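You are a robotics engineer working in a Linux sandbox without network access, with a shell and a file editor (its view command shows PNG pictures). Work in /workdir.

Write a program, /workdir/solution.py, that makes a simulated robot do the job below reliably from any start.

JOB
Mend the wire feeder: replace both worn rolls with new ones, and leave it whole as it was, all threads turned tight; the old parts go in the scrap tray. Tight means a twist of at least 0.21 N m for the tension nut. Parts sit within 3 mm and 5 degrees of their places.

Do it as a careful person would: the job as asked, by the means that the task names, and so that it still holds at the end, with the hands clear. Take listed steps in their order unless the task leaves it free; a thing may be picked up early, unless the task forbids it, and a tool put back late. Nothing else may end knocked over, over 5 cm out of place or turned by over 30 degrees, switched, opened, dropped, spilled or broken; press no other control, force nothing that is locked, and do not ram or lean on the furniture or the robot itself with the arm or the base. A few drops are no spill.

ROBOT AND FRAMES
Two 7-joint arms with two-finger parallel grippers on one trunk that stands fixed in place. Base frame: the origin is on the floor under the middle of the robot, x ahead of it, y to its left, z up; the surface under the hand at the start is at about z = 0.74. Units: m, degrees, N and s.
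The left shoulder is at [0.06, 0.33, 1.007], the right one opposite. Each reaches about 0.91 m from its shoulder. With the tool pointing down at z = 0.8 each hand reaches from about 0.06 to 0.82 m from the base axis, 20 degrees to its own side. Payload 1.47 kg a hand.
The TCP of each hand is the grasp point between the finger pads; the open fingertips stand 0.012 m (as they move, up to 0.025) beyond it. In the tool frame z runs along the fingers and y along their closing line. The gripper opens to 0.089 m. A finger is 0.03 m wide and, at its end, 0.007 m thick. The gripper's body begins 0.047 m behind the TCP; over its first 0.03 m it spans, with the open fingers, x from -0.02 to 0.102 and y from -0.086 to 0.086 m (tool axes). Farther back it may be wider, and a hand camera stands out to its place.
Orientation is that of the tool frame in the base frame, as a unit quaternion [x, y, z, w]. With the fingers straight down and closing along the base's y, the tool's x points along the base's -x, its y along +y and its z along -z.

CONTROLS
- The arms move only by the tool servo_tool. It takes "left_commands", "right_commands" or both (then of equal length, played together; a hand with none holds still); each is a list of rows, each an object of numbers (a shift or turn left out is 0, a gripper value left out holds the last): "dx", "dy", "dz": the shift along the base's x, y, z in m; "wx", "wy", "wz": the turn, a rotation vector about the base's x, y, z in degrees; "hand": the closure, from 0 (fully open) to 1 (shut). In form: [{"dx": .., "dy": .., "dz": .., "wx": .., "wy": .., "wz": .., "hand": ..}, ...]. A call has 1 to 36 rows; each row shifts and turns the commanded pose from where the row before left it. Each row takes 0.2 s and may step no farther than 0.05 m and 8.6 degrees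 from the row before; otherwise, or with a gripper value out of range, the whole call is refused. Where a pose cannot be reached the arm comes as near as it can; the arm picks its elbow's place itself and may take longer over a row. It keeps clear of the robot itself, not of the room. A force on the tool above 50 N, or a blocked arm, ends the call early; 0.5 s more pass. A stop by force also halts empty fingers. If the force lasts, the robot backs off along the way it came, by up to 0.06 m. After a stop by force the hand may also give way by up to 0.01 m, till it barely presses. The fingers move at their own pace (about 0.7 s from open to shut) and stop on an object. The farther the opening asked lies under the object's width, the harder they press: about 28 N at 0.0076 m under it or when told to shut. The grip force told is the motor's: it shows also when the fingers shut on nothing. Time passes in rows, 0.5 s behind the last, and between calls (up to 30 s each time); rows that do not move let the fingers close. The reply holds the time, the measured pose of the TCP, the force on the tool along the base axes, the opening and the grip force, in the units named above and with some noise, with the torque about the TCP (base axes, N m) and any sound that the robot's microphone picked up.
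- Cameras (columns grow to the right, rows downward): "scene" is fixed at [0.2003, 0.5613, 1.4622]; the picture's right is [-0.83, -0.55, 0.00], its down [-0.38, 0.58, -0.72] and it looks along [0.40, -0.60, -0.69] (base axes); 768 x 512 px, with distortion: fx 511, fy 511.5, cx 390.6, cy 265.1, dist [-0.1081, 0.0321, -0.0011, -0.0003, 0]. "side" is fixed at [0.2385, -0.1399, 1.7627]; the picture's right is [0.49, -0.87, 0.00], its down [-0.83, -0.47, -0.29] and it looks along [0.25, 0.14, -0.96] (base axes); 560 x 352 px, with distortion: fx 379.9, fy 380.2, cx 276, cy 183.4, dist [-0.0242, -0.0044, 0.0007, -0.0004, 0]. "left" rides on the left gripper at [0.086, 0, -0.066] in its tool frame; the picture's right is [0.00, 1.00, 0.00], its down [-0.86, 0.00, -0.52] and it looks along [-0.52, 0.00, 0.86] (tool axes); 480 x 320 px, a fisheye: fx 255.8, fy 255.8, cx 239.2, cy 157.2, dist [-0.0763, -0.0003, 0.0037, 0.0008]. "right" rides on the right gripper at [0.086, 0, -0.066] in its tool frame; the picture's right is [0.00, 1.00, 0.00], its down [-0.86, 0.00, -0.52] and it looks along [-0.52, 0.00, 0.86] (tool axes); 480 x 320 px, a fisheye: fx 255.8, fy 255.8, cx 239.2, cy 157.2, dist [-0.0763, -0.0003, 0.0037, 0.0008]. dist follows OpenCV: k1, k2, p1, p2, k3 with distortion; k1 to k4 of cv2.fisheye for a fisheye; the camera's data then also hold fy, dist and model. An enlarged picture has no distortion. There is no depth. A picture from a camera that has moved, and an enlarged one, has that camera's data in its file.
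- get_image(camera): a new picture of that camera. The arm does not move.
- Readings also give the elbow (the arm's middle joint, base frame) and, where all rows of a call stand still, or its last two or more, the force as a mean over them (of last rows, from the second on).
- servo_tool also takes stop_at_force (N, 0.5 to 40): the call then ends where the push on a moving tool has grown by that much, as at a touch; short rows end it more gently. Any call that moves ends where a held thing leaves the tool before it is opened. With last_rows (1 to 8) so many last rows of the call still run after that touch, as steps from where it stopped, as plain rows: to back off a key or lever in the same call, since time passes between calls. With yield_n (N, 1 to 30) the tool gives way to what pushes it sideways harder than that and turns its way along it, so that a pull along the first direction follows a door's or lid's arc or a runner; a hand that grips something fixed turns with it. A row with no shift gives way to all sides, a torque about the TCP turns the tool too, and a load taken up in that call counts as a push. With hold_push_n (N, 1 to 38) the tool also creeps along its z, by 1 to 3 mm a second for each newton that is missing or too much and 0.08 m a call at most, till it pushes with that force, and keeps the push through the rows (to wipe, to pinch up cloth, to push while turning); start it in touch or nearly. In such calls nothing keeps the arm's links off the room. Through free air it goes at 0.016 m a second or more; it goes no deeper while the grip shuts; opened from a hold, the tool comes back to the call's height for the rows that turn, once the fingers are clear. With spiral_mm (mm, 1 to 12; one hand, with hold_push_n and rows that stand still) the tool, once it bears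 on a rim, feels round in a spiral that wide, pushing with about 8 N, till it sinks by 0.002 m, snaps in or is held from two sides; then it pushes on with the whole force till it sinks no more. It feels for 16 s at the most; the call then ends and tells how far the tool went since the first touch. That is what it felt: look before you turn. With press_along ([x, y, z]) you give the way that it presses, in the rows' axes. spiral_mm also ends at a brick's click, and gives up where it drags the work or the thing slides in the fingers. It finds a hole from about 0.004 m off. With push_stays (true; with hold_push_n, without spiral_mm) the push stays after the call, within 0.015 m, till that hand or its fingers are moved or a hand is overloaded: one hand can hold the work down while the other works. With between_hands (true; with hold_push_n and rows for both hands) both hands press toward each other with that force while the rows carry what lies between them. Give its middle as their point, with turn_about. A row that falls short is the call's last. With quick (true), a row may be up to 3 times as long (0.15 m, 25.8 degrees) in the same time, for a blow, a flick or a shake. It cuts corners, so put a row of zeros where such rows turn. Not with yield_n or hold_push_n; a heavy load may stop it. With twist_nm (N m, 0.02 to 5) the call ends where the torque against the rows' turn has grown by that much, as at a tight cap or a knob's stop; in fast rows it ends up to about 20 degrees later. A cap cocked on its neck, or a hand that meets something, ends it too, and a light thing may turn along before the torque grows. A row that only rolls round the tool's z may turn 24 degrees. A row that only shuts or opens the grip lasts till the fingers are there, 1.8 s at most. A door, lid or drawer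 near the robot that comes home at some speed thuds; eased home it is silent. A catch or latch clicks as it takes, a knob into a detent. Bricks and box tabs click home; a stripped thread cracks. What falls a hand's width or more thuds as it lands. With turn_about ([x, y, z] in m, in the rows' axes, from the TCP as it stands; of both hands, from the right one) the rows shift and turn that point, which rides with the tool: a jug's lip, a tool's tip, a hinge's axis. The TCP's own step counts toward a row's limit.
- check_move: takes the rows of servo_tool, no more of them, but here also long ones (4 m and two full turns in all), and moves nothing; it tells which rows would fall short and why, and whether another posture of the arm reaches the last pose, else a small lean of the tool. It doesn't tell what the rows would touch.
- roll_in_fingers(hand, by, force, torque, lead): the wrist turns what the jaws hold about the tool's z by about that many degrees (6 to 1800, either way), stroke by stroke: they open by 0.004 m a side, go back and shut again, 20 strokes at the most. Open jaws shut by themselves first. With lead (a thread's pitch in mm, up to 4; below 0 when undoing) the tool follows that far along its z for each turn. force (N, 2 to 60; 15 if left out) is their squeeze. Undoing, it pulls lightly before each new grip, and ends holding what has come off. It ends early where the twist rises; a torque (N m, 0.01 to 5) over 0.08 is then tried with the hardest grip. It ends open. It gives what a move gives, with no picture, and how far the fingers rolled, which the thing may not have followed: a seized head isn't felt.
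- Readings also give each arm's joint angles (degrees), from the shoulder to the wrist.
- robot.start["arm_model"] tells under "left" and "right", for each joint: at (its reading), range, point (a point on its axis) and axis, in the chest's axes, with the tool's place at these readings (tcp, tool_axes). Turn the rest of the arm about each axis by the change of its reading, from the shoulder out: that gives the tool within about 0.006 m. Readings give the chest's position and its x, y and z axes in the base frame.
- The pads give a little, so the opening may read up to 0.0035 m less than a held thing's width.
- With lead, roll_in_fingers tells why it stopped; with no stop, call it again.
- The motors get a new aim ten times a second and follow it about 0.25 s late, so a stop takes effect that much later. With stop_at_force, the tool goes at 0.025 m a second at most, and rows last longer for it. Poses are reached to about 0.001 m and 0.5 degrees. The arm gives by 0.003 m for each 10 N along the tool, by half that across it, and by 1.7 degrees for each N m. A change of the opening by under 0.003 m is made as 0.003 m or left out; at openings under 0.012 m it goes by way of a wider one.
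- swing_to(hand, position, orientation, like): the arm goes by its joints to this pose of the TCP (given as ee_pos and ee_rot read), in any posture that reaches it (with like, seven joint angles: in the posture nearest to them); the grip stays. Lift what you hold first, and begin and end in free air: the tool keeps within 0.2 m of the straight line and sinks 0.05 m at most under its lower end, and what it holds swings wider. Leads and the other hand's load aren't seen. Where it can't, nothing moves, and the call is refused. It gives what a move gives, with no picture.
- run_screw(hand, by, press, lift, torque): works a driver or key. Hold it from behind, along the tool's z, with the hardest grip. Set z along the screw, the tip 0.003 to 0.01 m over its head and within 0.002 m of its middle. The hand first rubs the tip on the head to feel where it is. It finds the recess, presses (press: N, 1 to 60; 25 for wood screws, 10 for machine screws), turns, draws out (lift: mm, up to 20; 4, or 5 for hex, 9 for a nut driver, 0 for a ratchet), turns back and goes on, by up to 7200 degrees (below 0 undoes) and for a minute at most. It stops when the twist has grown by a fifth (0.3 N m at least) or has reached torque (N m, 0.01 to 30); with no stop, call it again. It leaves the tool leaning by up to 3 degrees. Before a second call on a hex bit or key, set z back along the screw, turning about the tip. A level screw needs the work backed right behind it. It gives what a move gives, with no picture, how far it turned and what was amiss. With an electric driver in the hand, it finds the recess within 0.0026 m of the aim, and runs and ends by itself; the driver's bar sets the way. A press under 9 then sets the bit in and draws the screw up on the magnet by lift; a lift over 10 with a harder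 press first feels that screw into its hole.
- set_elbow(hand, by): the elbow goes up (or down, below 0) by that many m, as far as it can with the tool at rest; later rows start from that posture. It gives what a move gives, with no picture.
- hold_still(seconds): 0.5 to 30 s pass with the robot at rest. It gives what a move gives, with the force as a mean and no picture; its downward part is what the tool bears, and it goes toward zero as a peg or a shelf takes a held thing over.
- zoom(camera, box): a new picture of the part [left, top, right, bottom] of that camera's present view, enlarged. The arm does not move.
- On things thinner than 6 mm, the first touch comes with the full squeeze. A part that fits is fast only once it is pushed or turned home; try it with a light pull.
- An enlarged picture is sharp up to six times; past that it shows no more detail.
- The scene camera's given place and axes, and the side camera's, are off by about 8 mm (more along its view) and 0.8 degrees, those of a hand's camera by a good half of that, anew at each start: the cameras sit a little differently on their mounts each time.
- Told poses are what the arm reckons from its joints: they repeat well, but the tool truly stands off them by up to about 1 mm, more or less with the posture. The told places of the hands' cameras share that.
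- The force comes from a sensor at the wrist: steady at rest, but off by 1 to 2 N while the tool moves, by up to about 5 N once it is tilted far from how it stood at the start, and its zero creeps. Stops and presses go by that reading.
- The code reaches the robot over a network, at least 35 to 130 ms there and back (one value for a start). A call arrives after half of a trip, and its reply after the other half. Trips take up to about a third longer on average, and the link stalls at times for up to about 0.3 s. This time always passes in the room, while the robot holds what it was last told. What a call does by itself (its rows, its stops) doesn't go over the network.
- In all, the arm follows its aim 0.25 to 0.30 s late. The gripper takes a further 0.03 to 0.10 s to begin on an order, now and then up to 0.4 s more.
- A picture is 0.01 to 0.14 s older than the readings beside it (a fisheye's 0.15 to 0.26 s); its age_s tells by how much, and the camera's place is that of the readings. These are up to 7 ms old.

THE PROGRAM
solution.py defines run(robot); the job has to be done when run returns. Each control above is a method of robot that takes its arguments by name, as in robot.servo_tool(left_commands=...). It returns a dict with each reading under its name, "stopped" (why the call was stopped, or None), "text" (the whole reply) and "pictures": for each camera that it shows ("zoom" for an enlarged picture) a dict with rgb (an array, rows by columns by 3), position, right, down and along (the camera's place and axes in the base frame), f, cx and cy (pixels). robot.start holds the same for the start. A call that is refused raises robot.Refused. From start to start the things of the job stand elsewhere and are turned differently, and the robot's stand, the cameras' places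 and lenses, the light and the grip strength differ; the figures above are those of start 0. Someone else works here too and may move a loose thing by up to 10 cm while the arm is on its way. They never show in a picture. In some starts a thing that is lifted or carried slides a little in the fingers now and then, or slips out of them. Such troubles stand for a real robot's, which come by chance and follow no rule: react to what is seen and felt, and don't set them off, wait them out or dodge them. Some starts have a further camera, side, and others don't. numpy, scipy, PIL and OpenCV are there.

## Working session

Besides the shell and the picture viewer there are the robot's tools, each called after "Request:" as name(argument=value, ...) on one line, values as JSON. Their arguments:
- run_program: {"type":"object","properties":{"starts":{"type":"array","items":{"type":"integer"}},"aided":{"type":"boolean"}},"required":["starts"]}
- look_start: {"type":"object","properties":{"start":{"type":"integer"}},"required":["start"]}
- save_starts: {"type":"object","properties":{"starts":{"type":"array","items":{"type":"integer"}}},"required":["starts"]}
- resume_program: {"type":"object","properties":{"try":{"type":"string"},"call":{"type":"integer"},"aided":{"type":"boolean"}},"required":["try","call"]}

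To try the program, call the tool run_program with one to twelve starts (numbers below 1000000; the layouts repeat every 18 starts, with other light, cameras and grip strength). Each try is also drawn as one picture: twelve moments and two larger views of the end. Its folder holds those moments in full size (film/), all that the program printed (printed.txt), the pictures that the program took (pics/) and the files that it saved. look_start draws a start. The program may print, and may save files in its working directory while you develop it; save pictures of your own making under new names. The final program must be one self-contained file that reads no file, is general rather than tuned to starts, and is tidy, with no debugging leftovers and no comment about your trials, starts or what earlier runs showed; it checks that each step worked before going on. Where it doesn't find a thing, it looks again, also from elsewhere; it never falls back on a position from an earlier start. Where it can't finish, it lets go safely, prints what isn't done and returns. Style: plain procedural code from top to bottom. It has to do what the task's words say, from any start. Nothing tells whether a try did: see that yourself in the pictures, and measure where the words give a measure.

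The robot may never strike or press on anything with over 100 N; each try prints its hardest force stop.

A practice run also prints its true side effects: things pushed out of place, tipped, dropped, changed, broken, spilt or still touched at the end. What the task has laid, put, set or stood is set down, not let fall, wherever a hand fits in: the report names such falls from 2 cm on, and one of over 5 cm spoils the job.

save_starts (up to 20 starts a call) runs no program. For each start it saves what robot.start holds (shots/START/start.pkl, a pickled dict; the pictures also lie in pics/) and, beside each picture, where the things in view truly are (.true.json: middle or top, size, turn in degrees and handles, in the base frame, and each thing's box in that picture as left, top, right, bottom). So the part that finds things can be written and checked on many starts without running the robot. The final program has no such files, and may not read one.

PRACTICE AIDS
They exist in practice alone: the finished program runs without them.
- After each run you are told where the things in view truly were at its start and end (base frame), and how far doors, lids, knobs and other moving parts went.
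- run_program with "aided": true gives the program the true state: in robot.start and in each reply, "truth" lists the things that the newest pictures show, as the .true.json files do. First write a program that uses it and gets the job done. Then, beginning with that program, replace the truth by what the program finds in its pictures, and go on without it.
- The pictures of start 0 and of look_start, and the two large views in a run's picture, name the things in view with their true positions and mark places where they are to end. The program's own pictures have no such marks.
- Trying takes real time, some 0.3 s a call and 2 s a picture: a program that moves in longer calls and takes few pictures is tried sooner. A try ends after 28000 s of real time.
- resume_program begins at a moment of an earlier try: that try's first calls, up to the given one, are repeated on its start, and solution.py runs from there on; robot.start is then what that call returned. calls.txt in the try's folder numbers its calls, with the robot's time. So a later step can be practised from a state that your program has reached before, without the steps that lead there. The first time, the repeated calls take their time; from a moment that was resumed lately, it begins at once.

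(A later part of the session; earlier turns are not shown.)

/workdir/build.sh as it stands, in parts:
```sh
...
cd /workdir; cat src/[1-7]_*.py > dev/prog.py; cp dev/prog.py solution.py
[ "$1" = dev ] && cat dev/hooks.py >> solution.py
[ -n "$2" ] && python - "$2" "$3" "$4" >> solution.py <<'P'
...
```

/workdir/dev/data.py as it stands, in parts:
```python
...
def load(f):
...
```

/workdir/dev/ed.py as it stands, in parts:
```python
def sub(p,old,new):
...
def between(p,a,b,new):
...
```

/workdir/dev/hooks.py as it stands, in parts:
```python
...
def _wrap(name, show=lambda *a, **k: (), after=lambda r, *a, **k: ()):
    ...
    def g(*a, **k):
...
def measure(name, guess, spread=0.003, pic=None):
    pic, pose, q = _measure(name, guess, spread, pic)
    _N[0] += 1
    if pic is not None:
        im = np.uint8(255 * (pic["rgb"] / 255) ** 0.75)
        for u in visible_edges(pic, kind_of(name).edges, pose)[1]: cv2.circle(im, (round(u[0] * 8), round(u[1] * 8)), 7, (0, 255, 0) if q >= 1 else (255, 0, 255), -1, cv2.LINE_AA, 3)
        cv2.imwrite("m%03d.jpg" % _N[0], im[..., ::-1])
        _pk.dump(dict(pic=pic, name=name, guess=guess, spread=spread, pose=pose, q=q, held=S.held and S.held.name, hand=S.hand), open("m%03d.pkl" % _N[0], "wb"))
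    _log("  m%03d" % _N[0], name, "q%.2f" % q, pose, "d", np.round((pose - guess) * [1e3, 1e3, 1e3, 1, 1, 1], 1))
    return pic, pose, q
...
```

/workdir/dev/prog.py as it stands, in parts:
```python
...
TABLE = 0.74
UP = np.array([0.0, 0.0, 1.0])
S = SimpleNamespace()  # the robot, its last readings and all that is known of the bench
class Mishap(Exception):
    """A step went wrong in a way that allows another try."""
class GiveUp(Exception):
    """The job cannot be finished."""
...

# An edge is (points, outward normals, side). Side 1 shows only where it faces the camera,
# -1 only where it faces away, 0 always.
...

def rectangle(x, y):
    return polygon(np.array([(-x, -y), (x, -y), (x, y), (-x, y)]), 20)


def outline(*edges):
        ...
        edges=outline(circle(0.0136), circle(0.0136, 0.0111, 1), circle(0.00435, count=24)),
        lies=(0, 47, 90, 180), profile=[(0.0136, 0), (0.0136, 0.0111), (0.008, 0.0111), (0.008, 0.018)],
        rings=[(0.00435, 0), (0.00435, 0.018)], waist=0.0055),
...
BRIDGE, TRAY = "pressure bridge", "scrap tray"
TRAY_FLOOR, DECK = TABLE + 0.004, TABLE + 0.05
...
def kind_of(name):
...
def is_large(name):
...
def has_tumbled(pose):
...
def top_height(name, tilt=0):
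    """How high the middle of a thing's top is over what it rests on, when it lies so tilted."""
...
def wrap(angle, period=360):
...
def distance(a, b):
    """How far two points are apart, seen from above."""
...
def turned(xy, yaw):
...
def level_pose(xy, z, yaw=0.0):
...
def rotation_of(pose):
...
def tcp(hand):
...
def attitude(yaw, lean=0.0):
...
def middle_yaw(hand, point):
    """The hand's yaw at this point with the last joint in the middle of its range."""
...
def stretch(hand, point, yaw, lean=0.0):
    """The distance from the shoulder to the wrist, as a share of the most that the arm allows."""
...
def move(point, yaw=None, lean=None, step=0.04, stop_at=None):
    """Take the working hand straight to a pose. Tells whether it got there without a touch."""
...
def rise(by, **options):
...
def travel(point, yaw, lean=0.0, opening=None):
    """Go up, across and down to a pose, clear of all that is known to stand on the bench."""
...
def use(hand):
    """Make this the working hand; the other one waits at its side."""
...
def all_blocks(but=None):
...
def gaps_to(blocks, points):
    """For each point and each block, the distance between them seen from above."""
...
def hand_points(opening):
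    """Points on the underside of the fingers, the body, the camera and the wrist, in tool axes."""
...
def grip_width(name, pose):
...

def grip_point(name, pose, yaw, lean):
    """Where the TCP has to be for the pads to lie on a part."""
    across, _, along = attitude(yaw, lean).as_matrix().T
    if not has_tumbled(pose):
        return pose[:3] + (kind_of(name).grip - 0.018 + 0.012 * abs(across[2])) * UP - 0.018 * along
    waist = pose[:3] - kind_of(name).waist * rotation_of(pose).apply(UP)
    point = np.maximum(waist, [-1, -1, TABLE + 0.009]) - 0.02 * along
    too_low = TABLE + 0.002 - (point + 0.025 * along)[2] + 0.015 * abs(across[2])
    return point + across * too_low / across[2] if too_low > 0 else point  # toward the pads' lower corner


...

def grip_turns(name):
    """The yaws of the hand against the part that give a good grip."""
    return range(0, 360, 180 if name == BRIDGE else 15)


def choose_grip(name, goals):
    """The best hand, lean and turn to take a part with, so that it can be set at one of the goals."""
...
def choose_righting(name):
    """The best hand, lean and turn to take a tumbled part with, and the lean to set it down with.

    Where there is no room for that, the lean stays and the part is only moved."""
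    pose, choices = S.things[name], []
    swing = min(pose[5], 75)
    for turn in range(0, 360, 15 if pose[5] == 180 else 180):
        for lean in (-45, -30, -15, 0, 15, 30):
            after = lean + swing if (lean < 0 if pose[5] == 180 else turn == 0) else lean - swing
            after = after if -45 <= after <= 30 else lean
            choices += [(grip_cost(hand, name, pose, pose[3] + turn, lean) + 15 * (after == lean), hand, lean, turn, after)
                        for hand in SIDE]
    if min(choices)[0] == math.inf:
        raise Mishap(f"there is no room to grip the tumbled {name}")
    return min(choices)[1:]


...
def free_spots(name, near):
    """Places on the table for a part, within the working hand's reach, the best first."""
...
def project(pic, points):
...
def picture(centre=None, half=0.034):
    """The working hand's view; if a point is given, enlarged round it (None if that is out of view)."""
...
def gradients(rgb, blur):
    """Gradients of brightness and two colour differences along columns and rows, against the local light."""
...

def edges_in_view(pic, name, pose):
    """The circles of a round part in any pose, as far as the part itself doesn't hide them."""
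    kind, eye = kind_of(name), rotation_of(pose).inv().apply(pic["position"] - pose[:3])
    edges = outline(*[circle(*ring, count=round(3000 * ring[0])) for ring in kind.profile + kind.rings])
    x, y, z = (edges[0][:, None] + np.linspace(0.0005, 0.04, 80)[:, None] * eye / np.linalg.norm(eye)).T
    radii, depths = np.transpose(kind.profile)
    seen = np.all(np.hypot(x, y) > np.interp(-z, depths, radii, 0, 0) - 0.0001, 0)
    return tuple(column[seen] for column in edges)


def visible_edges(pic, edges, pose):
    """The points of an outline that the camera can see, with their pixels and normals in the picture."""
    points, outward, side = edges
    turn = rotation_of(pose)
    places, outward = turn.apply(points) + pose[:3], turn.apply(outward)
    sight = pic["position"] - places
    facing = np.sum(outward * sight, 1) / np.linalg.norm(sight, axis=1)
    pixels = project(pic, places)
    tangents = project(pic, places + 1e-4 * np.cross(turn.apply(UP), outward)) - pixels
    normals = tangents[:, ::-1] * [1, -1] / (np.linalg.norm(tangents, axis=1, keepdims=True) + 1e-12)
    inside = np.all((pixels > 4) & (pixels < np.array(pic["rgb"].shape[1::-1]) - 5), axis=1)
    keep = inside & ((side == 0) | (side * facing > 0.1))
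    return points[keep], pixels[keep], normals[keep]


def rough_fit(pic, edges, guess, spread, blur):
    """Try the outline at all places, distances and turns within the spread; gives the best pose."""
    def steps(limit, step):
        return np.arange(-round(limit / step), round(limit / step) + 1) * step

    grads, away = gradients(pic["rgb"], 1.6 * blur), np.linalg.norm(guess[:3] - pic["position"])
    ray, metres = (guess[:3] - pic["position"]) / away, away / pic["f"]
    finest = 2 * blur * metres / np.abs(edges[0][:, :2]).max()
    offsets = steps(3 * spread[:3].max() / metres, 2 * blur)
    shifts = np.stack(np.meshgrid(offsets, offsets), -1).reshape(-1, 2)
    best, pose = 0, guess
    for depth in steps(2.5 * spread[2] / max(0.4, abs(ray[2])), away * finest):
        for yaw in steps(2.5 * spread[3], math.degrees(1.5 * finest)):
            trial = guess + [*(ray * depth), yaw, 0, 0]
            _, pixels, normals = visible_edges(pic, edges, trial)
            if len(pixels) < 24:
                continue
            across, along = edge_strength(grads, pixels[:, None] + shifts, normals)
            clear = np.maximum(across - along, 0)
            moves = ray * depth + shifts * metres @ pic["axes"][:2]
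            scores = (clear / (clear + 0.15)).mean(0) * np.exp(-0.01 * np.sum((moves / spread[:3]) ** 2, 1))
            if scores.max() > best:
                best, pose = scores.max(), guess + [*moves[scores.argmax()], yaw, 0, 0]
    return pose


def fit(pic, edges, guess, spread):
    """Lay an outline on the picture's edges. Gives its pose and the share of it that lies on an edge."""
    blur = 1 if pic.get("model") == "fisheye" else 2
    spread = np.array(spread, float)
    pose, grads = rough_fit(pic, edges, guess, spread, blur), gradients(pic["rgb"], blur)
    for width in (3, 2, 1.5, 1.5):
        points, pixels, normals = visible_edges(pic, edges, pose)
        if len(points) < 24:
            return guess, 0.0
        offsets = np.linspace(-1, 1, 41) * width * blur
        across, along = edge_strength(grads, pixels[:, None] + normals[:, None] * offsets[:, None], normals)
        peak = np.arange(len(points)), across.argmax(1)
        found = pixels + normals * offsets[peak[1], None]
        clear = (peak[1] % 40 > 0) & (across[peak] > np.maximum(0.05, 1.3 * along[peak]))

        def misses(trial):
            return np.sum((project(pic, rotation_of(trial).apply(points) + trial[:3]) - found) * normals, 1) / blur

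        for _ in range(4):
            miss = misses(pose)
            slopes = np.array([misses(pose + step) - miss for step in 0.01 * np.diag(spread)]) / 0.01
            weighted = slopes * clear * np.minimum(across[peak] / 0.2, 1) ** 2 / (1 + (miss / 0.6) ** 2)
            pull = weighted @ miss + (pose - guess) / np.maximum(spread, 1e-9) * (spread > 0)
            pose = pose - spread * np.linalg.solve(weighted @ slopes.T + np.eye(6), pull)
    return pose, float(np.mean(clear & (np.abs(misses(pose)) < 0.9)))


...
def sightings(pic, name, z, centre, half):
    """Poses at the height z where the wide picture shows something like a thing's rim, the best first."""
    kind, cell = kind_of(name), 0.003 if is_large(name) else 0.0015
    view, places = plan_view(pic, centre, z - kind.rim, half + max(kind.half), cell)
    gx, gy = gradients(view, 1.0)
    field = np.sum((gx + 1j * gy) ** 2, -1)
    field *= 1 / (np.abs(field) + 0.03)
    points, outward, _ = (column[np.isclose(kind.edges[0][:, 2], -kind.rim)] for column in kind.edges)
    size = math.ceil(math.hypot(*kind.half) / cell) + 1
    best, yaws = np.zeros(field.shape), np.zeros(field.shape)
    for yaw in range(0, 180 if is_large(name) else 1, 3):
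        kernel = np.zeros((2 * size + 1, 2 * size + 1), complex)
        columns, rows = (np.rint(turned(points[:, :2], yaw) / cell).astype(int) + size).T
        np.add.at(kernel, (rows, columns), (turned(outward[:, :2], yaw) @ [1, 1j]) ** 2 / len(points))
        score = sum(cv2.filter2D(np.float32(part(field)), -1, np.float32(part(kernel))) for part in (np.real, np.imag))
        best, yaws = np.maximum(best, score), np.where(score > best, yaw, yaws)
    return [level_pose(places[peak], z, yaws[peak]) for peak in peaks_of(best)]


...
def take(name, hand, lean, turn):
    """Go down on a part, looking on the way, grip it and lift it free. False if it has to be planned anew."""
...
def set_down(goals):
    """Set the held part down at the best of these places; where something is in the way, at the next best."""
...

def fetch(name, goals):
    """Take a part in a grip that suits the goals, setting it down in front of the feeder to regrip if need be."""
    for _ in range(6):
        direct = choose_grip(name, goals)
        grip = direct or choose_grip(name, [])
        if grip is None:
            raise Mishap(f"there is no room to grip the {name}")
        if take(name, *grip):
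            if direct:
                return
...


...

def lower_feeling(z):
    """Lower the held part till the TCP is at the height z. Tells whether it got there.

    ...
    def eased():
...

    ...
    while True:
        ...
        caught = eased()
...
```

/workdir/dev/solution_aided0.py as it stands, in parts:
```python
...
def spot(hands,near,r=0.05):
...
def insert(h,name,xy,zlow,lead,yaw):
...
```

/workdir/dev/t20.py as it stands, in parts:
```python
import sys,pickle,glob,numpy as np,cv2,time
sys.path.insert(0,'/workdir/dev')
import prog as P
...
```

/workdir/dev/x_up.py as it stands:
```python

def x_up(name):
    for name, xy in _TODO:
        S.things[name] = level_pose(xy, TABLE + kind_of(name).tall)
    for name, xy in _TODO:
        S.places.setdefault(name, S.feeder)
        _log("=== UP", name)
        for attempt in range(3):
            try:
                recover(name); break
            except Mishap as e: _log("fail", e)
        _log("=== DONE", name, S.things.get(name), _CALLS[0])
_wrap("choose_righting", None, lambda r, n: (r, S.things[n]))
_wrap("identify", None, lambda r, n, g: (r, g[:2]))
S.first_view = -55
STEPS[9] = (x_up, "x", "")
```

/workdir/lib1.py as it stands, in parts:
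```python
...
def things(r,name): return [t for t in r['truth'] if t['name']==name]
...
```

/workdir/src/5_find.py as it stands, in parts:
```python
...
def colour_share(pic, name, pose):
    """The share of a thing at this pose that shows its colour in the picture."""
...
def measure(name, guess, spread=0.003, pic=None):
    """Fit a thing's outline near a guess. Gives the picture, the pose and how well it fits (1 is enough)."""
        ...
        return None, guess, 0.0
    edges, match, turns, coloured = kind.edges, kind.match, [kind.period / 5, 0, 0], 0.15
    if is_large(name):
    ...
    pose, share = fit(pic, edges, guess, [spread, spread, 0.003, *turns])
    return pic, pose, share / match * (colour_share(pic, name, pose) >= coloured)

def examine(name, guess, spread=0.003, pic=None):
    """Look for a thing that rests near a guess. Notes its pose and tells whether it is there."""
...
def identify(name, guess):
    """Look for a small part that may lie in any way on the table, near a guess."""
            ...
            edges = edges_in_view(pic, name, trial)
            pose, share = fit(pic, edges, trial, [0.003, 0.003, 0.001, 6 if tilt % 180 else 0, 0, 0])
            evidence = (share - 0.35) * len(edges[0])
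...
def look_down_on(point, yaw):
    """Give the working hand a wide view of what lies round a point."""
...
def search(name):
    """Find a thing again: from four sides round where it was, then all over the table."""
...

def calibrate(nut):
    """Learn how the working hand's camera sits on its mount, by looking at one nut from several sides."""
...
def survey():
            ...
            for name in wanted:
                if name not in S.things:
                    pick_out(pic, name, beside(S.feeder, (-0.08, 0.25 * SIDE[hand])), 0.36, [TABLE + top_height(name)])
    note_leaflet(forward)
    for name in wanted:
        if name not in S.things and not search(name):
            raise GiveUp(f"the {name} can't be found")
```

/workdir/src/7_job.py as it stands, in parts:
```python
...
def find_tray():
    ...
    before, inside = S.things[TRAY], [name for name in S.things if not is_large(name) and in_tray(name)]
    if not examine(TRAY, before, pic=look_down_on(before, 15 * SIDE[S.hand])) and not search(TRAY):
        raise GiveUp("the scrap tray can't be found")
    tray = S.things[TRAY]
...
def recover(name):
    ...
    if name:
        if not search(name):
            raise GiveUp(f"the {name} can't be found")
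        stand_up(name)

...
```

View /tmp/a.png

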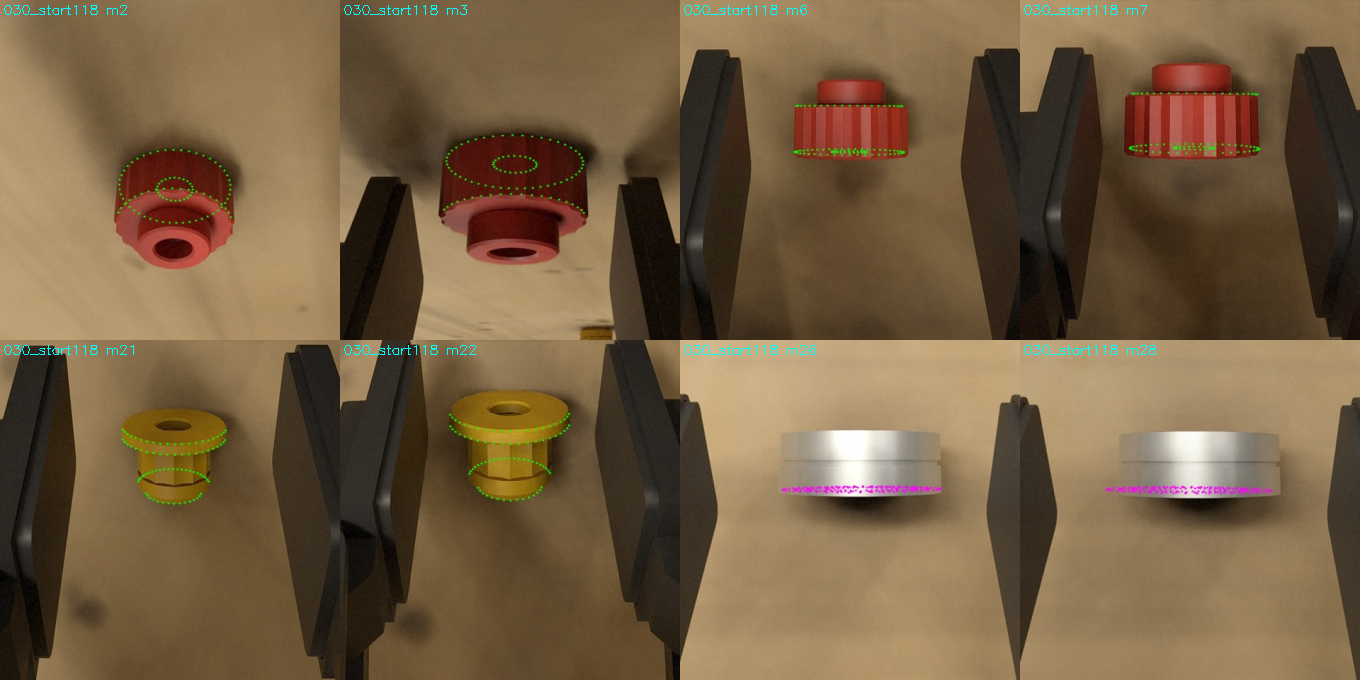

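```bash
cd /workdir && cat > /tmp/e3.py <<'E'
import sys; sys.path.insert(0,'/workdir/dev')
from ed import *
H,M,R,V,F,D,J=['src/'+f for f in ('1_head.py','2_motion.py','3_room.py','4_vision.py','5_find.py','6_handle.py','7_job.py')]
between(H,'# An edge is','def rectangle','''# An edge is (points, tangents, side). Side 1 shows only where it faces the camera,
# -1 only where it faces away, 0 always.
def circle(radius, depth=0.0, side=0, centre=(0, 0), count=48):
    angles = np.arange(count) * 2 * np.pi / count
    outward = np.stack([np.cos(angles), np.sin(angles), 0 * angles], -1)
    return outward * radius + [*centre, -depth], np.cross(UP, outward), np.full(count, side)


def line(start, end, count):
    way = np.subtract(end, start)
    points = start + np.linspace(0.14, 0.86, count)[:, None] * way
    return points, np.tile(way / np.linalg.norm(way), (count, 1)), np.zeros(count)


def polygon(corners, count):
    return outline(*[line([*start, 0], [*end, 0], count) for start, end in zip(corners, np.roll(corners, -1, 0))])


''')
between(V,'def edges_in_view','def rough_fit','''def edges_in_view(pic, name, pose):
    """The circles and flanks of a round part in any pose, as far as the part itself doesn't hide them."""
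    kind, eye = kind_of(name), rotation_of(pose).inv().apply(pic["position"] - pose[:3])
    sight = eye / np.linalg.norm(eye)
    edges = [circle(*ring, count=round(3000 * ring[0])) for ring in kind.profile + kind.rings]
    for (radius, upper), (other, lower) in zip(kind.profile, kind.profile[1:]):
        if radius == other and abs(sight[2]) < 0.85:
            for side in (1, -1):
                flank = turned(radius * sight[:2] / math.hypot(*sight[:2]), side * math.degrees(math.acos(radius / math.hypot(*eye[:2]))))
                edges.append(line([*flank, -upper], [*flank, -lower], round(1000 * (lower - upper))))
    points, tangents, side = outline(*edges)
    sight[2] *= abs(sight[2]) > 0.25  # a face that is seen at a glance shows nothing
    x, y, z = (points[:, None] + np.linspace(0.0005, 0.04, 80)[:, None] * sight).T
    radii, depths = np.transpose(kind.profile)
    seen = np.all(np.hypot(x, y) > np.interp(-z, depths, radii, 0, 0) - 0.0001, 0) & (np.abs(tangents @ sight) < 0.9)
    return points[seen], tangents[seen], side[seen]


def visible_edges(pic, edges, pose):
    """The points of an outline that the camera can see, with their pixels and normals in the picture."""
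    points, tangents, side = edges
    turn = rotation_of(pose)
    places = turn.apply(points) + pose[:3]
    sight = pic["position"] - places
    facing = np.sum(turn.apply(np.cross(tangents, UP)) * sight, 1) / np.linalg.norm(sight, axis=1)
    pixels = project(pic, places)
    along = project(pic, places + 1e-4 * turn.apply(tangents)) - pixels
    normals = along[:, ::-1] * [1, -1] / (np.linalg.norm(along, axis=1, keepdims=True) + 1e-12)
    inside = np.all((pixels > 4) & (pixels < np.array(pic["rgb"].shape[1::-1]) - 5), axis=1)
    keep = inside & ((side == 0) | (side * facing > 0.1))
    return points[keep], pixels[keep], normals[keep]


''')
sub(V,'points, outward, _ = (column','points, tangents, _ = (column')
sub(V,'(turned(outward[:, :2], yaw) @ [1, 1j]) ** 2','(turned(tangents[:, :2], yaw) @ [1j, -1]) ** 2')
between(R,'def grip_point','def grip_turns','''def waist_of(name, pose):
    return pose[:3] - kind_of(name).waist * rotation_of(pose).apply(UP)


def grip_point(name, pose, yaw, lean):
    """Where the TCP has to be for the pads to lie on a part."""
    across, _, along = attitude(yaw, lean).as_matrix().T
    if not has_tumbled(pose):
        return pose[:3] + (kind_of(name).grip - 0.018 + 0.012 * abs(across[2])) * UP - 0.018 * along
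    point = np.maximum(waist_of(name, pose), [-1, -1, TABLE + 0.009]) - 0.02 * along
    too_low = TABLE + 0.002 - (point + 0.025 * along)[2] + 0.015 * abs(across[2])
    return point + across * too_low / across[2] if too_low > 0 else point  # toward the pads' lower corner


def hand_cost(hand, name, point, yaw, lean, opening, lift=0.045):
    """How awkward it is for a hand to come down to this pose at a part; infinite where it can't be done."""
    turn, outward = attitude(yaw, lean), (point - S.shoulder[hand])[:2]
    reach, roll = stretch(hand, point + lift * UP, yaw, lean), abs(wrap(yaw - middle_yaw(hand, point)))
    if reach > 1 or roll > 162 or np.linalg.norm(outward) < 0.22 or point[1] * SIDE[hand] < -0.26:
        return math.inf
    points, blocks = turn.apply(hand_points(opening)) + point, all_blocks(name)
    room = np.where(points[:, 2:] < blocks[:, 6] + 0.002, gaps_to(blocks, points), 1).min()
    if room < 0.002 or points[:, 2].min() < TABLE:
        return math.inf
    met = any(distance(point, where) < 0.01 and abs(wrap(yaw - failed, 180)) < 25 for where, failed in S.bumps)
    folded = (reach < 0.65) * max(0, turn.apply(UP)[:2] @ outward / np.linalg.norm(outward) - 0.4)
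    return (3 * max(0, 1 - room / 0.02) ** 2 + (max(0, reach - 0.92) / 0.08) ** 2 + 0.5 * reach
            + (max(0, roll - 140) / 30) ** 2 + (lean / 15) ** 2 + 30 * folded + 5 * met)


def grip_cost(hand, name, pose, yaw, lean):
    """How awkward it is to grip or release a part so."""
    kind, point = kind_of(name), grip_point(name, pose, yaw, lean)
    lift = 0.045 + kind.lead * (pose[2] > kind.seat - 0.005)
    from_behind = name == BRIDGE and abs(wrap(yaw - pose[3])) > 90  # the fingers would hide its holes
    return hand_cost(hand, name, point, yaw, lean, grip_width(name, pose) + 0.012, lift) + 3 * from_behind


''')
sub(R,'''    if min(choices)[0] == math.inf:
        raise Mishap(f"there is no room to grip the tumbled {name}")
    return min(choices)[1:]''','''    return min(choices)[1:] if min(choices)[0] < math.inf else None''')
between(D,'def fetch(','def lower_feeling','''def drag_clear(name):
    """Draw a part that can't be gripped a little way from what it lies against, with the fingertips on its top."""
    kind, pose, blocks = kind_of(name), S.things[name], all_blocks(name)
    if is_large(name) or pose[2] > DECK:
        raise Mishap(f"there is no room to grip the {name}")
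    crest = waist_of(name, pose)
    crest[2] = pose[2] - min(turned(kind.profile, -pose[5])[:, 1])
    away = max(range(0, 360, 15), key=lambda yaw: gaps_to(blocks, crest[:2] + turned((0.02, 0), yaw)).min())
    way = np.r_[turned((0.016, 0), away), 0]
    point = crest + 0.3 * way + 0.025 * UP
    cost, hand, yaw = min((hand_cost(hand, name, point, yaw, 0, 0), hand, yaw)
                          for hand in SIDE for yaw in away + np.array([0, 30, -30, 180, 150, 210]))
    if cost == math.inf:
        raise Mishap(f"there is no room to get at the {name}")
    use(hand)
    travel(point + 0.02 * UP, yaw, opening=0)
    if not move(point - 0.006 * UP, step=0.002, stop_at=2.5):
        move(tcp(hand) + way - 0.001 * UP, step=0.002, stop_at=12)
    rise(0.04, step=0.005)
    find_again(name)


def fetch(name, goals):
    """Take a part in a grip that suits the goals, setting it down in front of the feeder to regrip if need be."""
    for _ in range(8):
        stand_up(name)
        direct = choose_grip(name, goals)
        grip = direct or choose_grip(name, [])
        if grip is None:
            drag_clear(name)
        elif take(name, *grip):
            if direct:
                return
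            set_down(free_spots(name, np.array([S.feeder[0] - 0.16, 0])))
    raise Mishap(f"the {name} can't be gripped as it is needed")


def stand_up(name):
    """Bring a tumbled part upright: grip it across its axis and set it down with the hand leaning the other way."""
    for count in range(10):
        if not has_tumbled(S.things[name]):
            return
        choice = choose_righting(name)
        if choice is None:
            drag_clear(name)
        elif take(name, *choice[:3]):
            spots = free_spots(name, np.array([S.feeder[0] - 0.18, tcp(S.hand)[1]]))
            if choice[3] == S.held.lean:
                S.held.period = 360
                spots = [level_pose(spot, spot[2], middle_yaw(S.hand, spot) + 70 * (-1) ** count) for spot in spots]
            S.held.lean, S.held.offset = choice[3], 0.02 * UP
            set_down(spots)
            find_again(name)
    raise Mishap(f"the {name} can't be set upright")


''')
sub(F,'def calibrate(nut):','''def find_again(name):
    if not search(name):
        raise GiveUp(f"the {name} can't be found")


def calibrate(nut):''')
sub(F,'''        if name not in S.things and not search(name):
            raise GiveUp(f"the {name} can't be found")''','''        if name not in S.things:
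            find_again(name)''')
sub(J,'''        if not search(name):
            raise GiveUp(f"the {name} can't be found")
        stand_up(name)''','''        find_again(name)
        stand_up(name)''')
sub(J,'''    if not examine(TRAY, before, pic=look_down_on(before, 15 * SIDE[S.hand])) and not search(TRAY):
        raise GiveUp("the scrap tray can't be found")''','''    if not examine(TRAY, before, pic=look_down_on(before, 15 * SIDE[S.hand])):
        find_again(TRAY)''')
sub('dev/hooks.py','visible_edges(pic, kind_of(name).edges, pose)','visible_edges(pic, edges_in_view(pic, name, guess) if has_tumbled(guess) else kind_of(name).edges, pose)')
open('/workdir/dev/hooks.py','a').write('''_wrap("choose_righting", None, lambda r, n: (r, S.things[n]))
_wrap("drag_clear", lambda n: (n, S.things[n]), None)
''')
sub('dev/x_up.py','''_wrap("choose_righting", None, lambda r, n: (r, S.things[n]))
_wrap("identify", None, lambda r, n, g: (r, g[:2]))
''','')
E
python /tmp/e3.py && ./build.sh && python dev/t20.py | sed 's/np.float64//g; s/array//g' | cut -c1-100; python - <<'E'
import sys,pickle; sys.path.insert(0,'/workdir/dev')
from prog import *
for n in (2,3,6,7,11,12,16,17,21,22,26,28,30):
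    d=pickle.load(open(f'/workdir/runs/030_start118/m{n:03d}.pkl','rb')); _,p,q=measure(d['name'],d['guess'],d['spread'],d['pic']); print(n,d['name'],round(d['q'],2),round(q,2),((p-d['guess'])*[1e3,1e3,1e3,1,1,1]).round(1)[:4],colour_share(d['pic'],d['name'],p).round(2))
E
```

```text
1391 solution.py
cap_a_0 180 blob 0 2 2.9mm (([  0., 180.]), ([ 1.2, -0.6,  0.5]), (1.72), (1.0)) 1.3s
cap_a_180 180 blob 0 2 1.6mm (([  0., 180.]), ([-0.4,  0.5,  0.5]), (1.67), (1.0)) 1.4s
cap_a_270 180 blob 0 2 1.8mm (([  0., 180.]), ([-0.4, -0.9,  0.5]), (1.79), (1.0)) 1.4s
cap_a_45 180 blob 0 2 1.8mm (([  0., 180.]), ([1.2, 0. , 0.5]), (1.83), (1.0)) 1.3s
cap_a_90 180 blob 0 2 1.6mm (([  0., 180.]), ([0.9, 0.5, 0.5]), (1.75), (1.0)) 1.3s
cap_b_0 108 blob 1 2 2.9mm (([ 50., 108.]), ([ 1.3,  0.4, -0.4]), (2.0), (1.0)) 1.5s
cap_b_180 108 blob 1 2 2.0mm (([ 50., 108.]), ([-1.2,  1.5, -0.4]), (2.13), (1.0)) 1.4s
cap_b_270 108 blob 1 2 1.6mm (([ 50., 108.]), ([-0.1,  0.1, -0.4]), (2.13), (1.0)) 1.5s
cap_b_45 108 blob 1 2 2.9mm (([ 50., 108.]), ([ 1. ,  0.8, -0.4]), (1.79), (1.0)) 1.4s
cap_b_90 108 blob 1 2 1.0mm (([ 49., 108.]), ([ 0.5,  1.7, -0.4]), (1.95), (1.0)) 1.4s
nut_a_0 90 blob 0 3 1.6mm (([ 3., 90.]), ([-0.8,  0.3, -0.4]), (1.48), (1.0)) 2.8s
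nut_a_180 90 blob 0 4 3.5mm (([ 5., 90.]), ([1.2, 0.3, 3.6]), (1.66), (1.0)) 2.8s
nut_a_270 90 blob 1 5 2.5mm (([ 3., 90.]), ([-0.9, -0.7,  3.6]), (1.66), (1.0)) 2.6s
nut_a_45 90 blob 0 3 0.5mm False 2.7s
nut_a_90 90 blob 0 4 2.5mm (([ 5., 90.]), ([-1.5,  2.2,  3.6]), (1.72), (1.0)) 2.9s
nut_b_0 180 blob 0 3 4.6mm (([  0., 180.]), ([-0.5,  0.2,  0. ]), (1.81), (1.0)) 2.8s
nut_b_180 180 blob 0 3 3.6mm (([  0., 180.]), ([-0.4,  1.2,  0. ]), (1.75), (1.0)) 2.7s
nut_b_270 180 blob 0 3 1.8mm (([  0., 180.]), ([-0.2,  0.9,  0. ]), (1.87), (1.0)) 2.6s
nut_b_45 180 blob 0 3 3.6mm (([  0., 180.]), ([-0.5,  0.9,  0. ]), (1.91), (1.0)) 2.9s
nut_b_90 180 blob 0 3 5.2mm (([  0., 180.]), ([-0.8,  1.2,  0. ]), (1.89), (1.0)) 2.9s
roll_a_0 90 blob 0 1 12.0mm (([181.,  90.]), ([-0.5,  0.5,  0. ]), (1.89), (0.34)) 2.6s
roll_a_180 90 blob 0 1 9.7mm (([180.,  90.]), ([0.1, 1. , 0. ]), (1.67), (0.74)) 2.5s
roll_a_270 90 blob 0 1 5.2mm (([ 0., 90.]), ([0.1, 0.6, 0. ]), (1.64), (0.85)) 1.9s
roll_a_45 90 blob 0 1 3.9mm (([ 1., 90.]), ([-0.4,  0.3,  0. ]), (2.04), (1.0)) 1.9s
roll_a_90 90 blob 0 1 7.1mm (([ 0., 90.]), ([-0.5,  0.6,  0. ]), (1.63), (0.77)) 2.1s
roll_b_0 180 blob 1 3 1.0mm (([-3.,  0.]), ([ 0.8, -0.1,  0. ]), (1.43), (0.72)) 2.1s
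roll_b_180 180 blob 2 4 0.5mm (([-2.,  0.]), ([-0.7,  0.8,  0. ]), (1.43), (0.74)) 2.6s
roll_b_270 180 blob 0 3 0.5mm (([-3.,  0.]), ([-0.3, -0.7,  0. ]), (1.43), (0.72)) 2.3s
roll_b_45 180 blob 1 3 2.5mm (([-3.,  0.]), ([1.2, 0.2, 0. ]), (1.43), (0.77)) 2.1s
roll_b_90 180 blob 2 3 3.0mm (([-2.,  0.]), ([0.6, 1.5, 0. ]), (1.43), (0.73)) 2.6s
2 right nut 1.32 1.16 [ 0.1 -0.5  0.9  0. ] 1.0
3 right nut 1.27 1.16 [-0.3  0.3  0.5  0. ] 1.0
6 right nut 1.21 1.55 [-0.2  0.1  4.6 -0.7] 1.0
7 right nut 1.14 1.47 [-0.   0.2  3.9 -0. ] 1.0
11 left cap 2.1 2.1 [ 0.6 -1.4 -0.6  0. ] 1.0
12 left cap 1.53 1.65 [ 0.  -0.1  0.1  0. ] 0.95
16 left cap 1.63 1.69 [-0.7  1.2 -1.  -0.1] 1.0
17 left cap 1.48 1.65 [-0.2 -0.   0.5  0.1] 1.0
21 right cap 1.78 1.77 [-0.7  0.9 -0.7 -0.2] 1.0
22 right cap 1.5 1.31 [-0.  -0.  -0.7  0.3] 1.0
26 left new roll 0.87 2.03 [-0.1 -1.2  0.5  0.5] 1.0
28 left new roll 0.58 2.03 [-0.3 -0.9  0.5  0.1] 1.0
30 left new roll 0.0 0.0 [-0.1 -0.4  0.4 -0.3] 0.1
```

```bash
cd /workdir && cat > /tmp/e4.py <<'E'
import sys; sys.path.insert(0,'/workdir/dev')
from ed import *
H,M,R,V,F,D,J=['src/'+f for f in ('1_head.py','2_motion.py','3_room.py','4_vision.py','5_find.py','6_handle.py','7_job.py')]
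between(F,'    edges, match, turns, coloured','    return pic, pose, share / match','''    edges, match, play, coloured = kind.edges, kind.match, [0.003, kind.period / 5, 0, 0], 0.05
    if is_large(name):
        play, coloured = [0.003, 3, 1, 2], 0.4 if pic["tcp"][2] < guess[2] + 0.09 else 0.7
    elif has_tumbled(guess):
        edges, match, play = edges_in_view(pic, name, guess), 0.45, [0.0002, 4 * (guess[5] < 180), 0, 0]
    pose, share = fit(pic, edges, guess, [spread, spread, *play])
''')
sub(F,'[0.003, 0.003, 0.001, 6 if tilt % 180 else 0, 0, 0]','[0.003, 0.003, 0.0002, 6 if tilt % 180 else 0, 0, 0]')
sub(H,'profile=[(0.0136, 0), (0.0136, 0.0111), (0.008','profile=[(0.0138, 0), (0.0138, 0.0111), (0.008')
E
python /tmp/e4.py && ./build.sh && python dev/t20.py | sed 's/np.float64//g; s/array//g' | cut -c1-100 | grep -E "nut|False"; python - <<'E'
import sys,pickle; sys.path.insert(0,'/workdir/dev')
from prog import *
for n in (2,3,6,7,11,12,16,17,21,22,26,28,30):
    d=pickle.load(open(f'/workdir/runs/030_start118/m{n:03d}.pkl','rb')); g=d['guess'].copy(); g[2]=TABLE+top_height(d['name'],g[5]); _,p,q=measure(d['name'],g,d['spread'],d['pic']); print(n,d['name'],round(d['q'],2),round(q,2),((p-g)*[1e3,1e3,1e3,1,1,1]).round(1)[:4])
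S.things={}
import prog as P
for n in (53,101,113):
    d=pickle.load(open(f'/workdir/runs/026_start119/m{n:03d}.pkl','rb')); P.picture=lambda *a:d['pic']; print(identify('left nut',level_pose((.418,.139),.752)),S.things['left nut'].round(4),measure('left nut',S.things['left nut'],pic=d['pic'])[2])
E
```

```text
1391 solution.py
cap_b_45 108 blob 1 2 2.9mm False 1.3s
nut_a_0 90 blob 0 3 1.6mm (([ 3., 90.]), ([-0.9,  0.2, -0.2]), (1.48), (1.0)) 2.8s
nut_a_180 90 blob 0 4 3.5mm (([ 6., 90.]), ([-0.6,  0.7, -0.2]), (1.66), (1.0)) 2.9s
nut_a_270 90 blob 1 5 2.5mm (([ 3., 90.]), ([-0.5,  0.3, -0.2]), (1.51), (1.0)) 2.8s
nut_a_45 90 blob 0 3 0.5mm (([ 5., 90.]), ([-0.9, -0. , -0.2]), (1.39), (1.0)) 2.9s
nut_a_90 90 blob 0 4 2.5mm (([ 5., 90.]), ([-1.1,  0.6, -0.2]), (1.62), (1.0)) 2.9s
nut_b_0 180 blob 0 3 4.6mm (([0., 0.]), ([-3.2,  0.1,  0. ]), (1.72), (1.0)) 2.9s
nut_b_180 180 blob 0 3 3.6mm (([  0., 180.]), ([-0.5,  1.3,  0. ]), (1.63), (1.0)) 2.7s
nut_b_270 180 blob 0 3 1.8mm (([  0., 180.]), ([-0.2,  1. ,  0. ]), (1.83), (1.0)) 2.5s
nut_b_45 180 blob 0 3 3.6mm (([  0., 180.]), ([-0.6,  0.9,  0. ]), (1.73), (1.0)) 2.9s
nut_b_90 180 blob 0 3 5.2mm (([0., 0.]), ([-1.2,  4.3,  0. ]), (1.91), (1.0)) 2.9s
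roll_a_0 90 blob 0 1 12.0mm False 2.0s
roll_a_180 90 blob 0 1 9.7mm False 2.0s
roll_a_270 90 blob 0 1 5.2mm False 1.7s
roll_b_45 180 blob 1 3 2.5mm False 1.9s
2 right nut 1.32 1.19 [0.4 0.7 0.  0. ]
3 right nut 1.27 1.23 [0.  1.3 0.1 0. ]
6 right nut 1.21 1.3 [-0.3  0.1  0.1 -0.6]
7 right nut 1.14 1.02 [0.7 0.5 0.1 0.3]
11 left cap 2.1 2.06 [ 0.4 -0.7 -0.2  0. ]
12 left cap 1.53 1.67 [ 0.1 -0.2  0.1  0. ]
16 left cap 1.63 1.72 [ 0.2  0.6 -0.2 -0.2]
17 left cap 1.48 1.64 [-0.6  0.3  0.4  0.1]
21 right cap 1.78 1.77 [-0.7  0.9 -0.  -0.1]
22 right cap 1.5 1.29 [-0.1 -0.  -0.1  0.4]
26 left new roll 0.87 2.0 [-0.1 -1.2  0.   0.5]
28 left new roll 0.58 2.05 [-0.3 -0.9  0.   0.1]
30 left new roll 0.0 1.95 [-0.2 -0.4  0.3 -0.3]
True [4.128000e-01 1.352000e-01 7.581000e-01 2.351439e+02 0.000000e+00
 4.700000e+01] 2.0444444444444443
True [4.127000e-01 1.353000e-01 7.581000e-01 2.349419e+02 0.000000e+00
 4.700000e+01] 2.0634920634920637
True [4.122000e-01 1.358000e-01 7.581000e-01 2.313456e+02 0.000000e+00
 4.700000e+01] 1.9047619047619047
```

```bash
cd /workdir && cat > /tmp/e5.py <<'E'
import sys; sys.path.insert(0,'/workdir/dev')
from ed import *
H,M,R,V,F,D,J=['src/'+f for f in ('1_head.py','2_motion.py','3_room.py','4_vision.py','5_find.py','6_handle.py','7_job.py')]
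sub(V,'''    pose, grads = rough_fit(pic, edges, guess, spread, blur), gradients(pic["rgb"], blur)
''','''    pose = rough_fit(pic, edges, guess, np.r_[spread[:2], 0.003, spread[3]], blur)
    grads = gradients(pic["rgb"], blur)
''')
sub(F,'[0.003, 0.003, 0.0002, 6','[0.003, 0.003, 0.0003, 6')
sub(F,'0.45, [0.0002, 4','0.45, [0.0004, 4')
E
python /tmp/e5.py && ./build.sh && python dev/t20.py | sed 's/np.float64//g; s/array//g' | cut -c1-100 | grep -E "nut|False|roll_a"; cat > dev/t21.py <<'E'
import sys,pickle,glob; sys.path.insert(0,'/workdir/dev')
from prog import *
for n in (2,3,6,7,11,12,16,17,21,22,26,28,30):
    d=pickle.load(open(f'/workdir/runs/030_start118/m{n:03d}.pkl','rb')); g=d['guess'].copy(); g[2]=TABLE+top_height(d['name'],g[5]); _,p,q=measure(d['name'],g,d['spread'],d['pic']); print(n,d['name'],round(d['q'],2),round(q,2),((p-g)*[1e3,1e3,1e3,1,1,1]).round(1)[:4])
import prog as P
S.things={}; rng=np.random.default_rng(0); k=0
for f in sorted(glob.glob('/workdir/runs/026_start1*/m*.pkl')):
    d=pickle.load(open(f,'rb'))
    if d['q']>1.25 and not d['held'] and d['pose'][2]<.762 and d['name'][-3:] in('nut','cap') and d['spread']>.0025:
        P.picture=lambda *a:d['pic']; S.things={}
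        ok=identify(d['name'],d['pose']+[*rng.normal(0,.002,2),0,0,0,0]); k+=1
        if not ok or S.things[d['name']][5]!=0: print('WRONG',f[-20:],d['name'],ok,S.things)
print(k,'upright tested')
E
python dev/t21.py
```

```text
1392 solution.py
nut_a_0 90 blob 0 3 1.6mm (([ 3., 90.]), ([-0.9,  0.2, -0.2]), (1.48), (1.0)) 2.7s
nut_a_180 90 blob 0 4 3.5mm (([ 6., 90.]), ([-0.6,  0.7, -0.2]), (1.64), (1.0)) 2.6s
nut_a_270 90 blob 1 5 2.5mm (([ 3., 90.]), ([-0.5,  0.3, -0.2]), (1.54), (1.0)) 2.2s
nut_a_45 90 blob 0 3 0.5mm (([ 5., 90.]), ([-0.9, -0. , -0.2]), (1.37), (1.0)) 2.2s
nut_a_90 90 blob 0 4 2.5mm (([ 5., 90.]), ([-1.1,  0.6, -0.2]), (1.62), (1.0)) 2.1s
nut_b_0 180 blob 0 3 4.6mm (([  0., 180.]), ([-0.5,  0.3,  0. ]), (1.69), (1.0)) 2.1s
nut_b_180 180 blob 0 3 3.6mm (([  0., 180.]), ([-0.5,  1.3,  0. ]), (1.63), (1.0)) 2.0s
nut_b_270 180 blob 0 3 1.8mm (([  0., 180.]), ([-0.2,  1. ,  0. ]), (1.83), (1.0)) 1.9s
nut_b_45 180 blob 0 3 3.6mm (([  0., 180.]), ([-0.6,  0.9,  0. ]), (1.73), (1.0)) 2.0s
nut_b_90 180 blob 0 3 5.2mm (([  0., 180.]), ([-0.8,  1.2,  0. ]), (1.64), (1.0)) 1.8s
roll_a_0 90 blob 0 1 12.0mm (([181.,  90.]), ([-0.5,  0.5,  0. ]), (1.9), (0.34)) 2.6s
roll_a_180 90 blob 0 1 9.7mm (([180.,  90.]), ([0.1, 1. , 0. ]), (1.69), (0.74)) 2.7s
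roll_a_270 90 blob 0 1 5.2mm (([180.,  90.]), ([0.2, 0.6, 0. ]), (1.63), (1.0)) 3.1s
roll_a_45 90 blob 0 1 3.9mm (([ 1., 90.]), ([-0.4,  0.3,  0. ]), (2.04), (1.0)) 3.2s
roll_a_90 90 blob 0 1 7.1mm (([ 0., 90.]), ([-0.5,  0.6,  0. ]), (1.63), (0.77)) 3.9s
2 right nut 1.32 1.13 [0.3 0.9 0.1 0. ]
3 right nut 1.27 1.13 [-0.   1.1  0.2  0. ]
6 right nut 1.21 1.32 [-0.3  0.1  0.3 -0.6]
7 right nut 1.14 1.1 [0.6 0.5 0.3 0.3]
11 left cap 2.1 2.08 [ 0.5 -1.  -0.4  0. ]
12 left cap 1.53 1.65 [ 0.  -0.2  0.1  0. ]
16 left cap 1.63 1.72 [-0.2  0.8 -0.6 -0.2]
17 left cap 1.48 1.65 [-0.3  0.1  0.5  0.1]
21 right cap 1.78 1.73 [-0.7  0.9 -0.1 -0.1]
22 right cap 1.5 1.31 [-0.1 -0.  -0.2  0.5]
26 left new roll 0.87 2.03 [-0.1 -1.2  0.1  0.5]
28 left new roll 0.58 2.05 [-0.3 -0.9  0.1  0.1]
30 left new roll 0.0 1.95 [-0.1 -0.4  0.3 -0.3]
44 upright tested
```

```bash
cd /workdir && cat > dev/t22.py <<'E'
import sys,pickle,glob; sys.path.insert(0,'/workdir/dev')
from prog import *
import prog as P
fs=sorted(glob.glob('/workdir/runs/026_start119/m*.pkl'))[100:]+sorted(glob.glob('/workdir/runs/026_start117/m*.pkl'))[89:]
k=0;seen=[]
for f in fs:
    d=pickle.load(open(f,'rb'))
    if d['q']<1.2 and not d['held'] and d['guess'][2]<.762 and distance(d['guess'],(.416,.14))>.03 and k<60:
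        P.picture=lambda *a:d['pic']; S.things={}; k+=1
        ok=identify(d['name'],d['guess'])
        if ok: p=S.things[d['name']]; print('FALSE',f[-20:],d['name'],p.round(3),measure(d['name'],p,pic=d['pic'])[2]*.45)
print(k,'junk tested')
for f in sorted(glob.glob('/workdir/runs/029_start118/d_nut_a*.pkl')):
    (w,pic),t=pickle.load(open(f,'rb')); P.picture=lambda *a:pic
    for xy in ((.505,-.10),(.5,-.115),(.49,-.12),(.48,-.125)):
        S.things={}
        if identify('left nut',level_pose(xy,.752)): p=S.things['left nut']; print('tray',f[-10:],xy,p.round(3),measure('left nut',p,pic=pic)[2]*.45)
E
python dev/t22.py
```

```text
60 junk tested
```

```bash
cd /workdir && sed -i 's/guess), 0.45, \[0.0004/guess), 0.42, [0.0004/' src/5_find.py && ./build.sh dev 028_start118 1343 1 && cat dev/x_up.py >> solution.py && echo '_TODO = [("left nut",(0.48,-0.091)),("left new roll",(0.38,-0.303)),("right nut",(0.331,-0.131)),("right cap",(0.306,0.067)),("left cap",(0.355,0.106))]' >> solution.py
```

```text
1474 solution.py
```

Request:
resume_program(try="028_start118", call=1343)

```text
start 118: the program ran to its end; ended at 2416 s after 457 calls; force stops 0; side effects: wf roll0 was dropped, not set down; wf roll1 was dropped, not set down; picture: runs/031_start118/film.png
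truly, at the start (base frame, m): new roll middle [0.673, 0.035, 0.747], turned 159.0 degrees; new roll middle [0.576, 0.318, 0.747], turned -159.0 degrees; pressure bridge middle [0.581, 0.1, 0.821], turned -90.0 degrees; roll cap middle [0.565, 0.14, 0.817], turned -90.0 degrees; roll cap middle [0.565, 0.06, 0.817], turned -90.0 degrees; tension nut middle [0.557, 0.192, 0.844], turned -90.0 degrees; tension nut middle [0.557, 0.008, 0.844], turned -90.0 degrees; worn roll middle [0.565, 0.14, 0.801], turned -90.0 degrees; worn roll middle [0.565, 0.06, 0.801], turned -90.0 degrees; scrap top [0.552, -0.16, 0.744], turned -57.0 degrees; scrap tray middle [0.552, -0.16, 0.757], turned -57.0 degrees
truly, at the end (base frame, m): new roll middle [0.398, -0.303, 0.747], turned 58.0 degrees; new roll middle [0.462, 0.248, 0.747], turned 148.0 degrees; pressure bridge middle [0.38, 0.46, 0.775], turned -90.0 degrees; roll cap middle [0.399, 0.131, 0.748], turned -35.0 degrees; roll cap middle [0.389, 0.038, 0.748], turned 26.0 degrees; tension nut middle [0.394, -0.078, 0.749], turned 46.0 degrees; tension nut middle [0.382, -0.144, 0.749], turned -70.0 degrees; worn roll middle [0.536, -0.137, 0.751], turned -57.0 degrees; worn roll middle [0.566, -0.185, 0.751], turned -58.0 degrees; scrap top [0.552, -0.16, 0.744], turned -57.0 degrees; scrap tray middle [0.552, -0.16, 0.757], turned -57.0 degrees
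```

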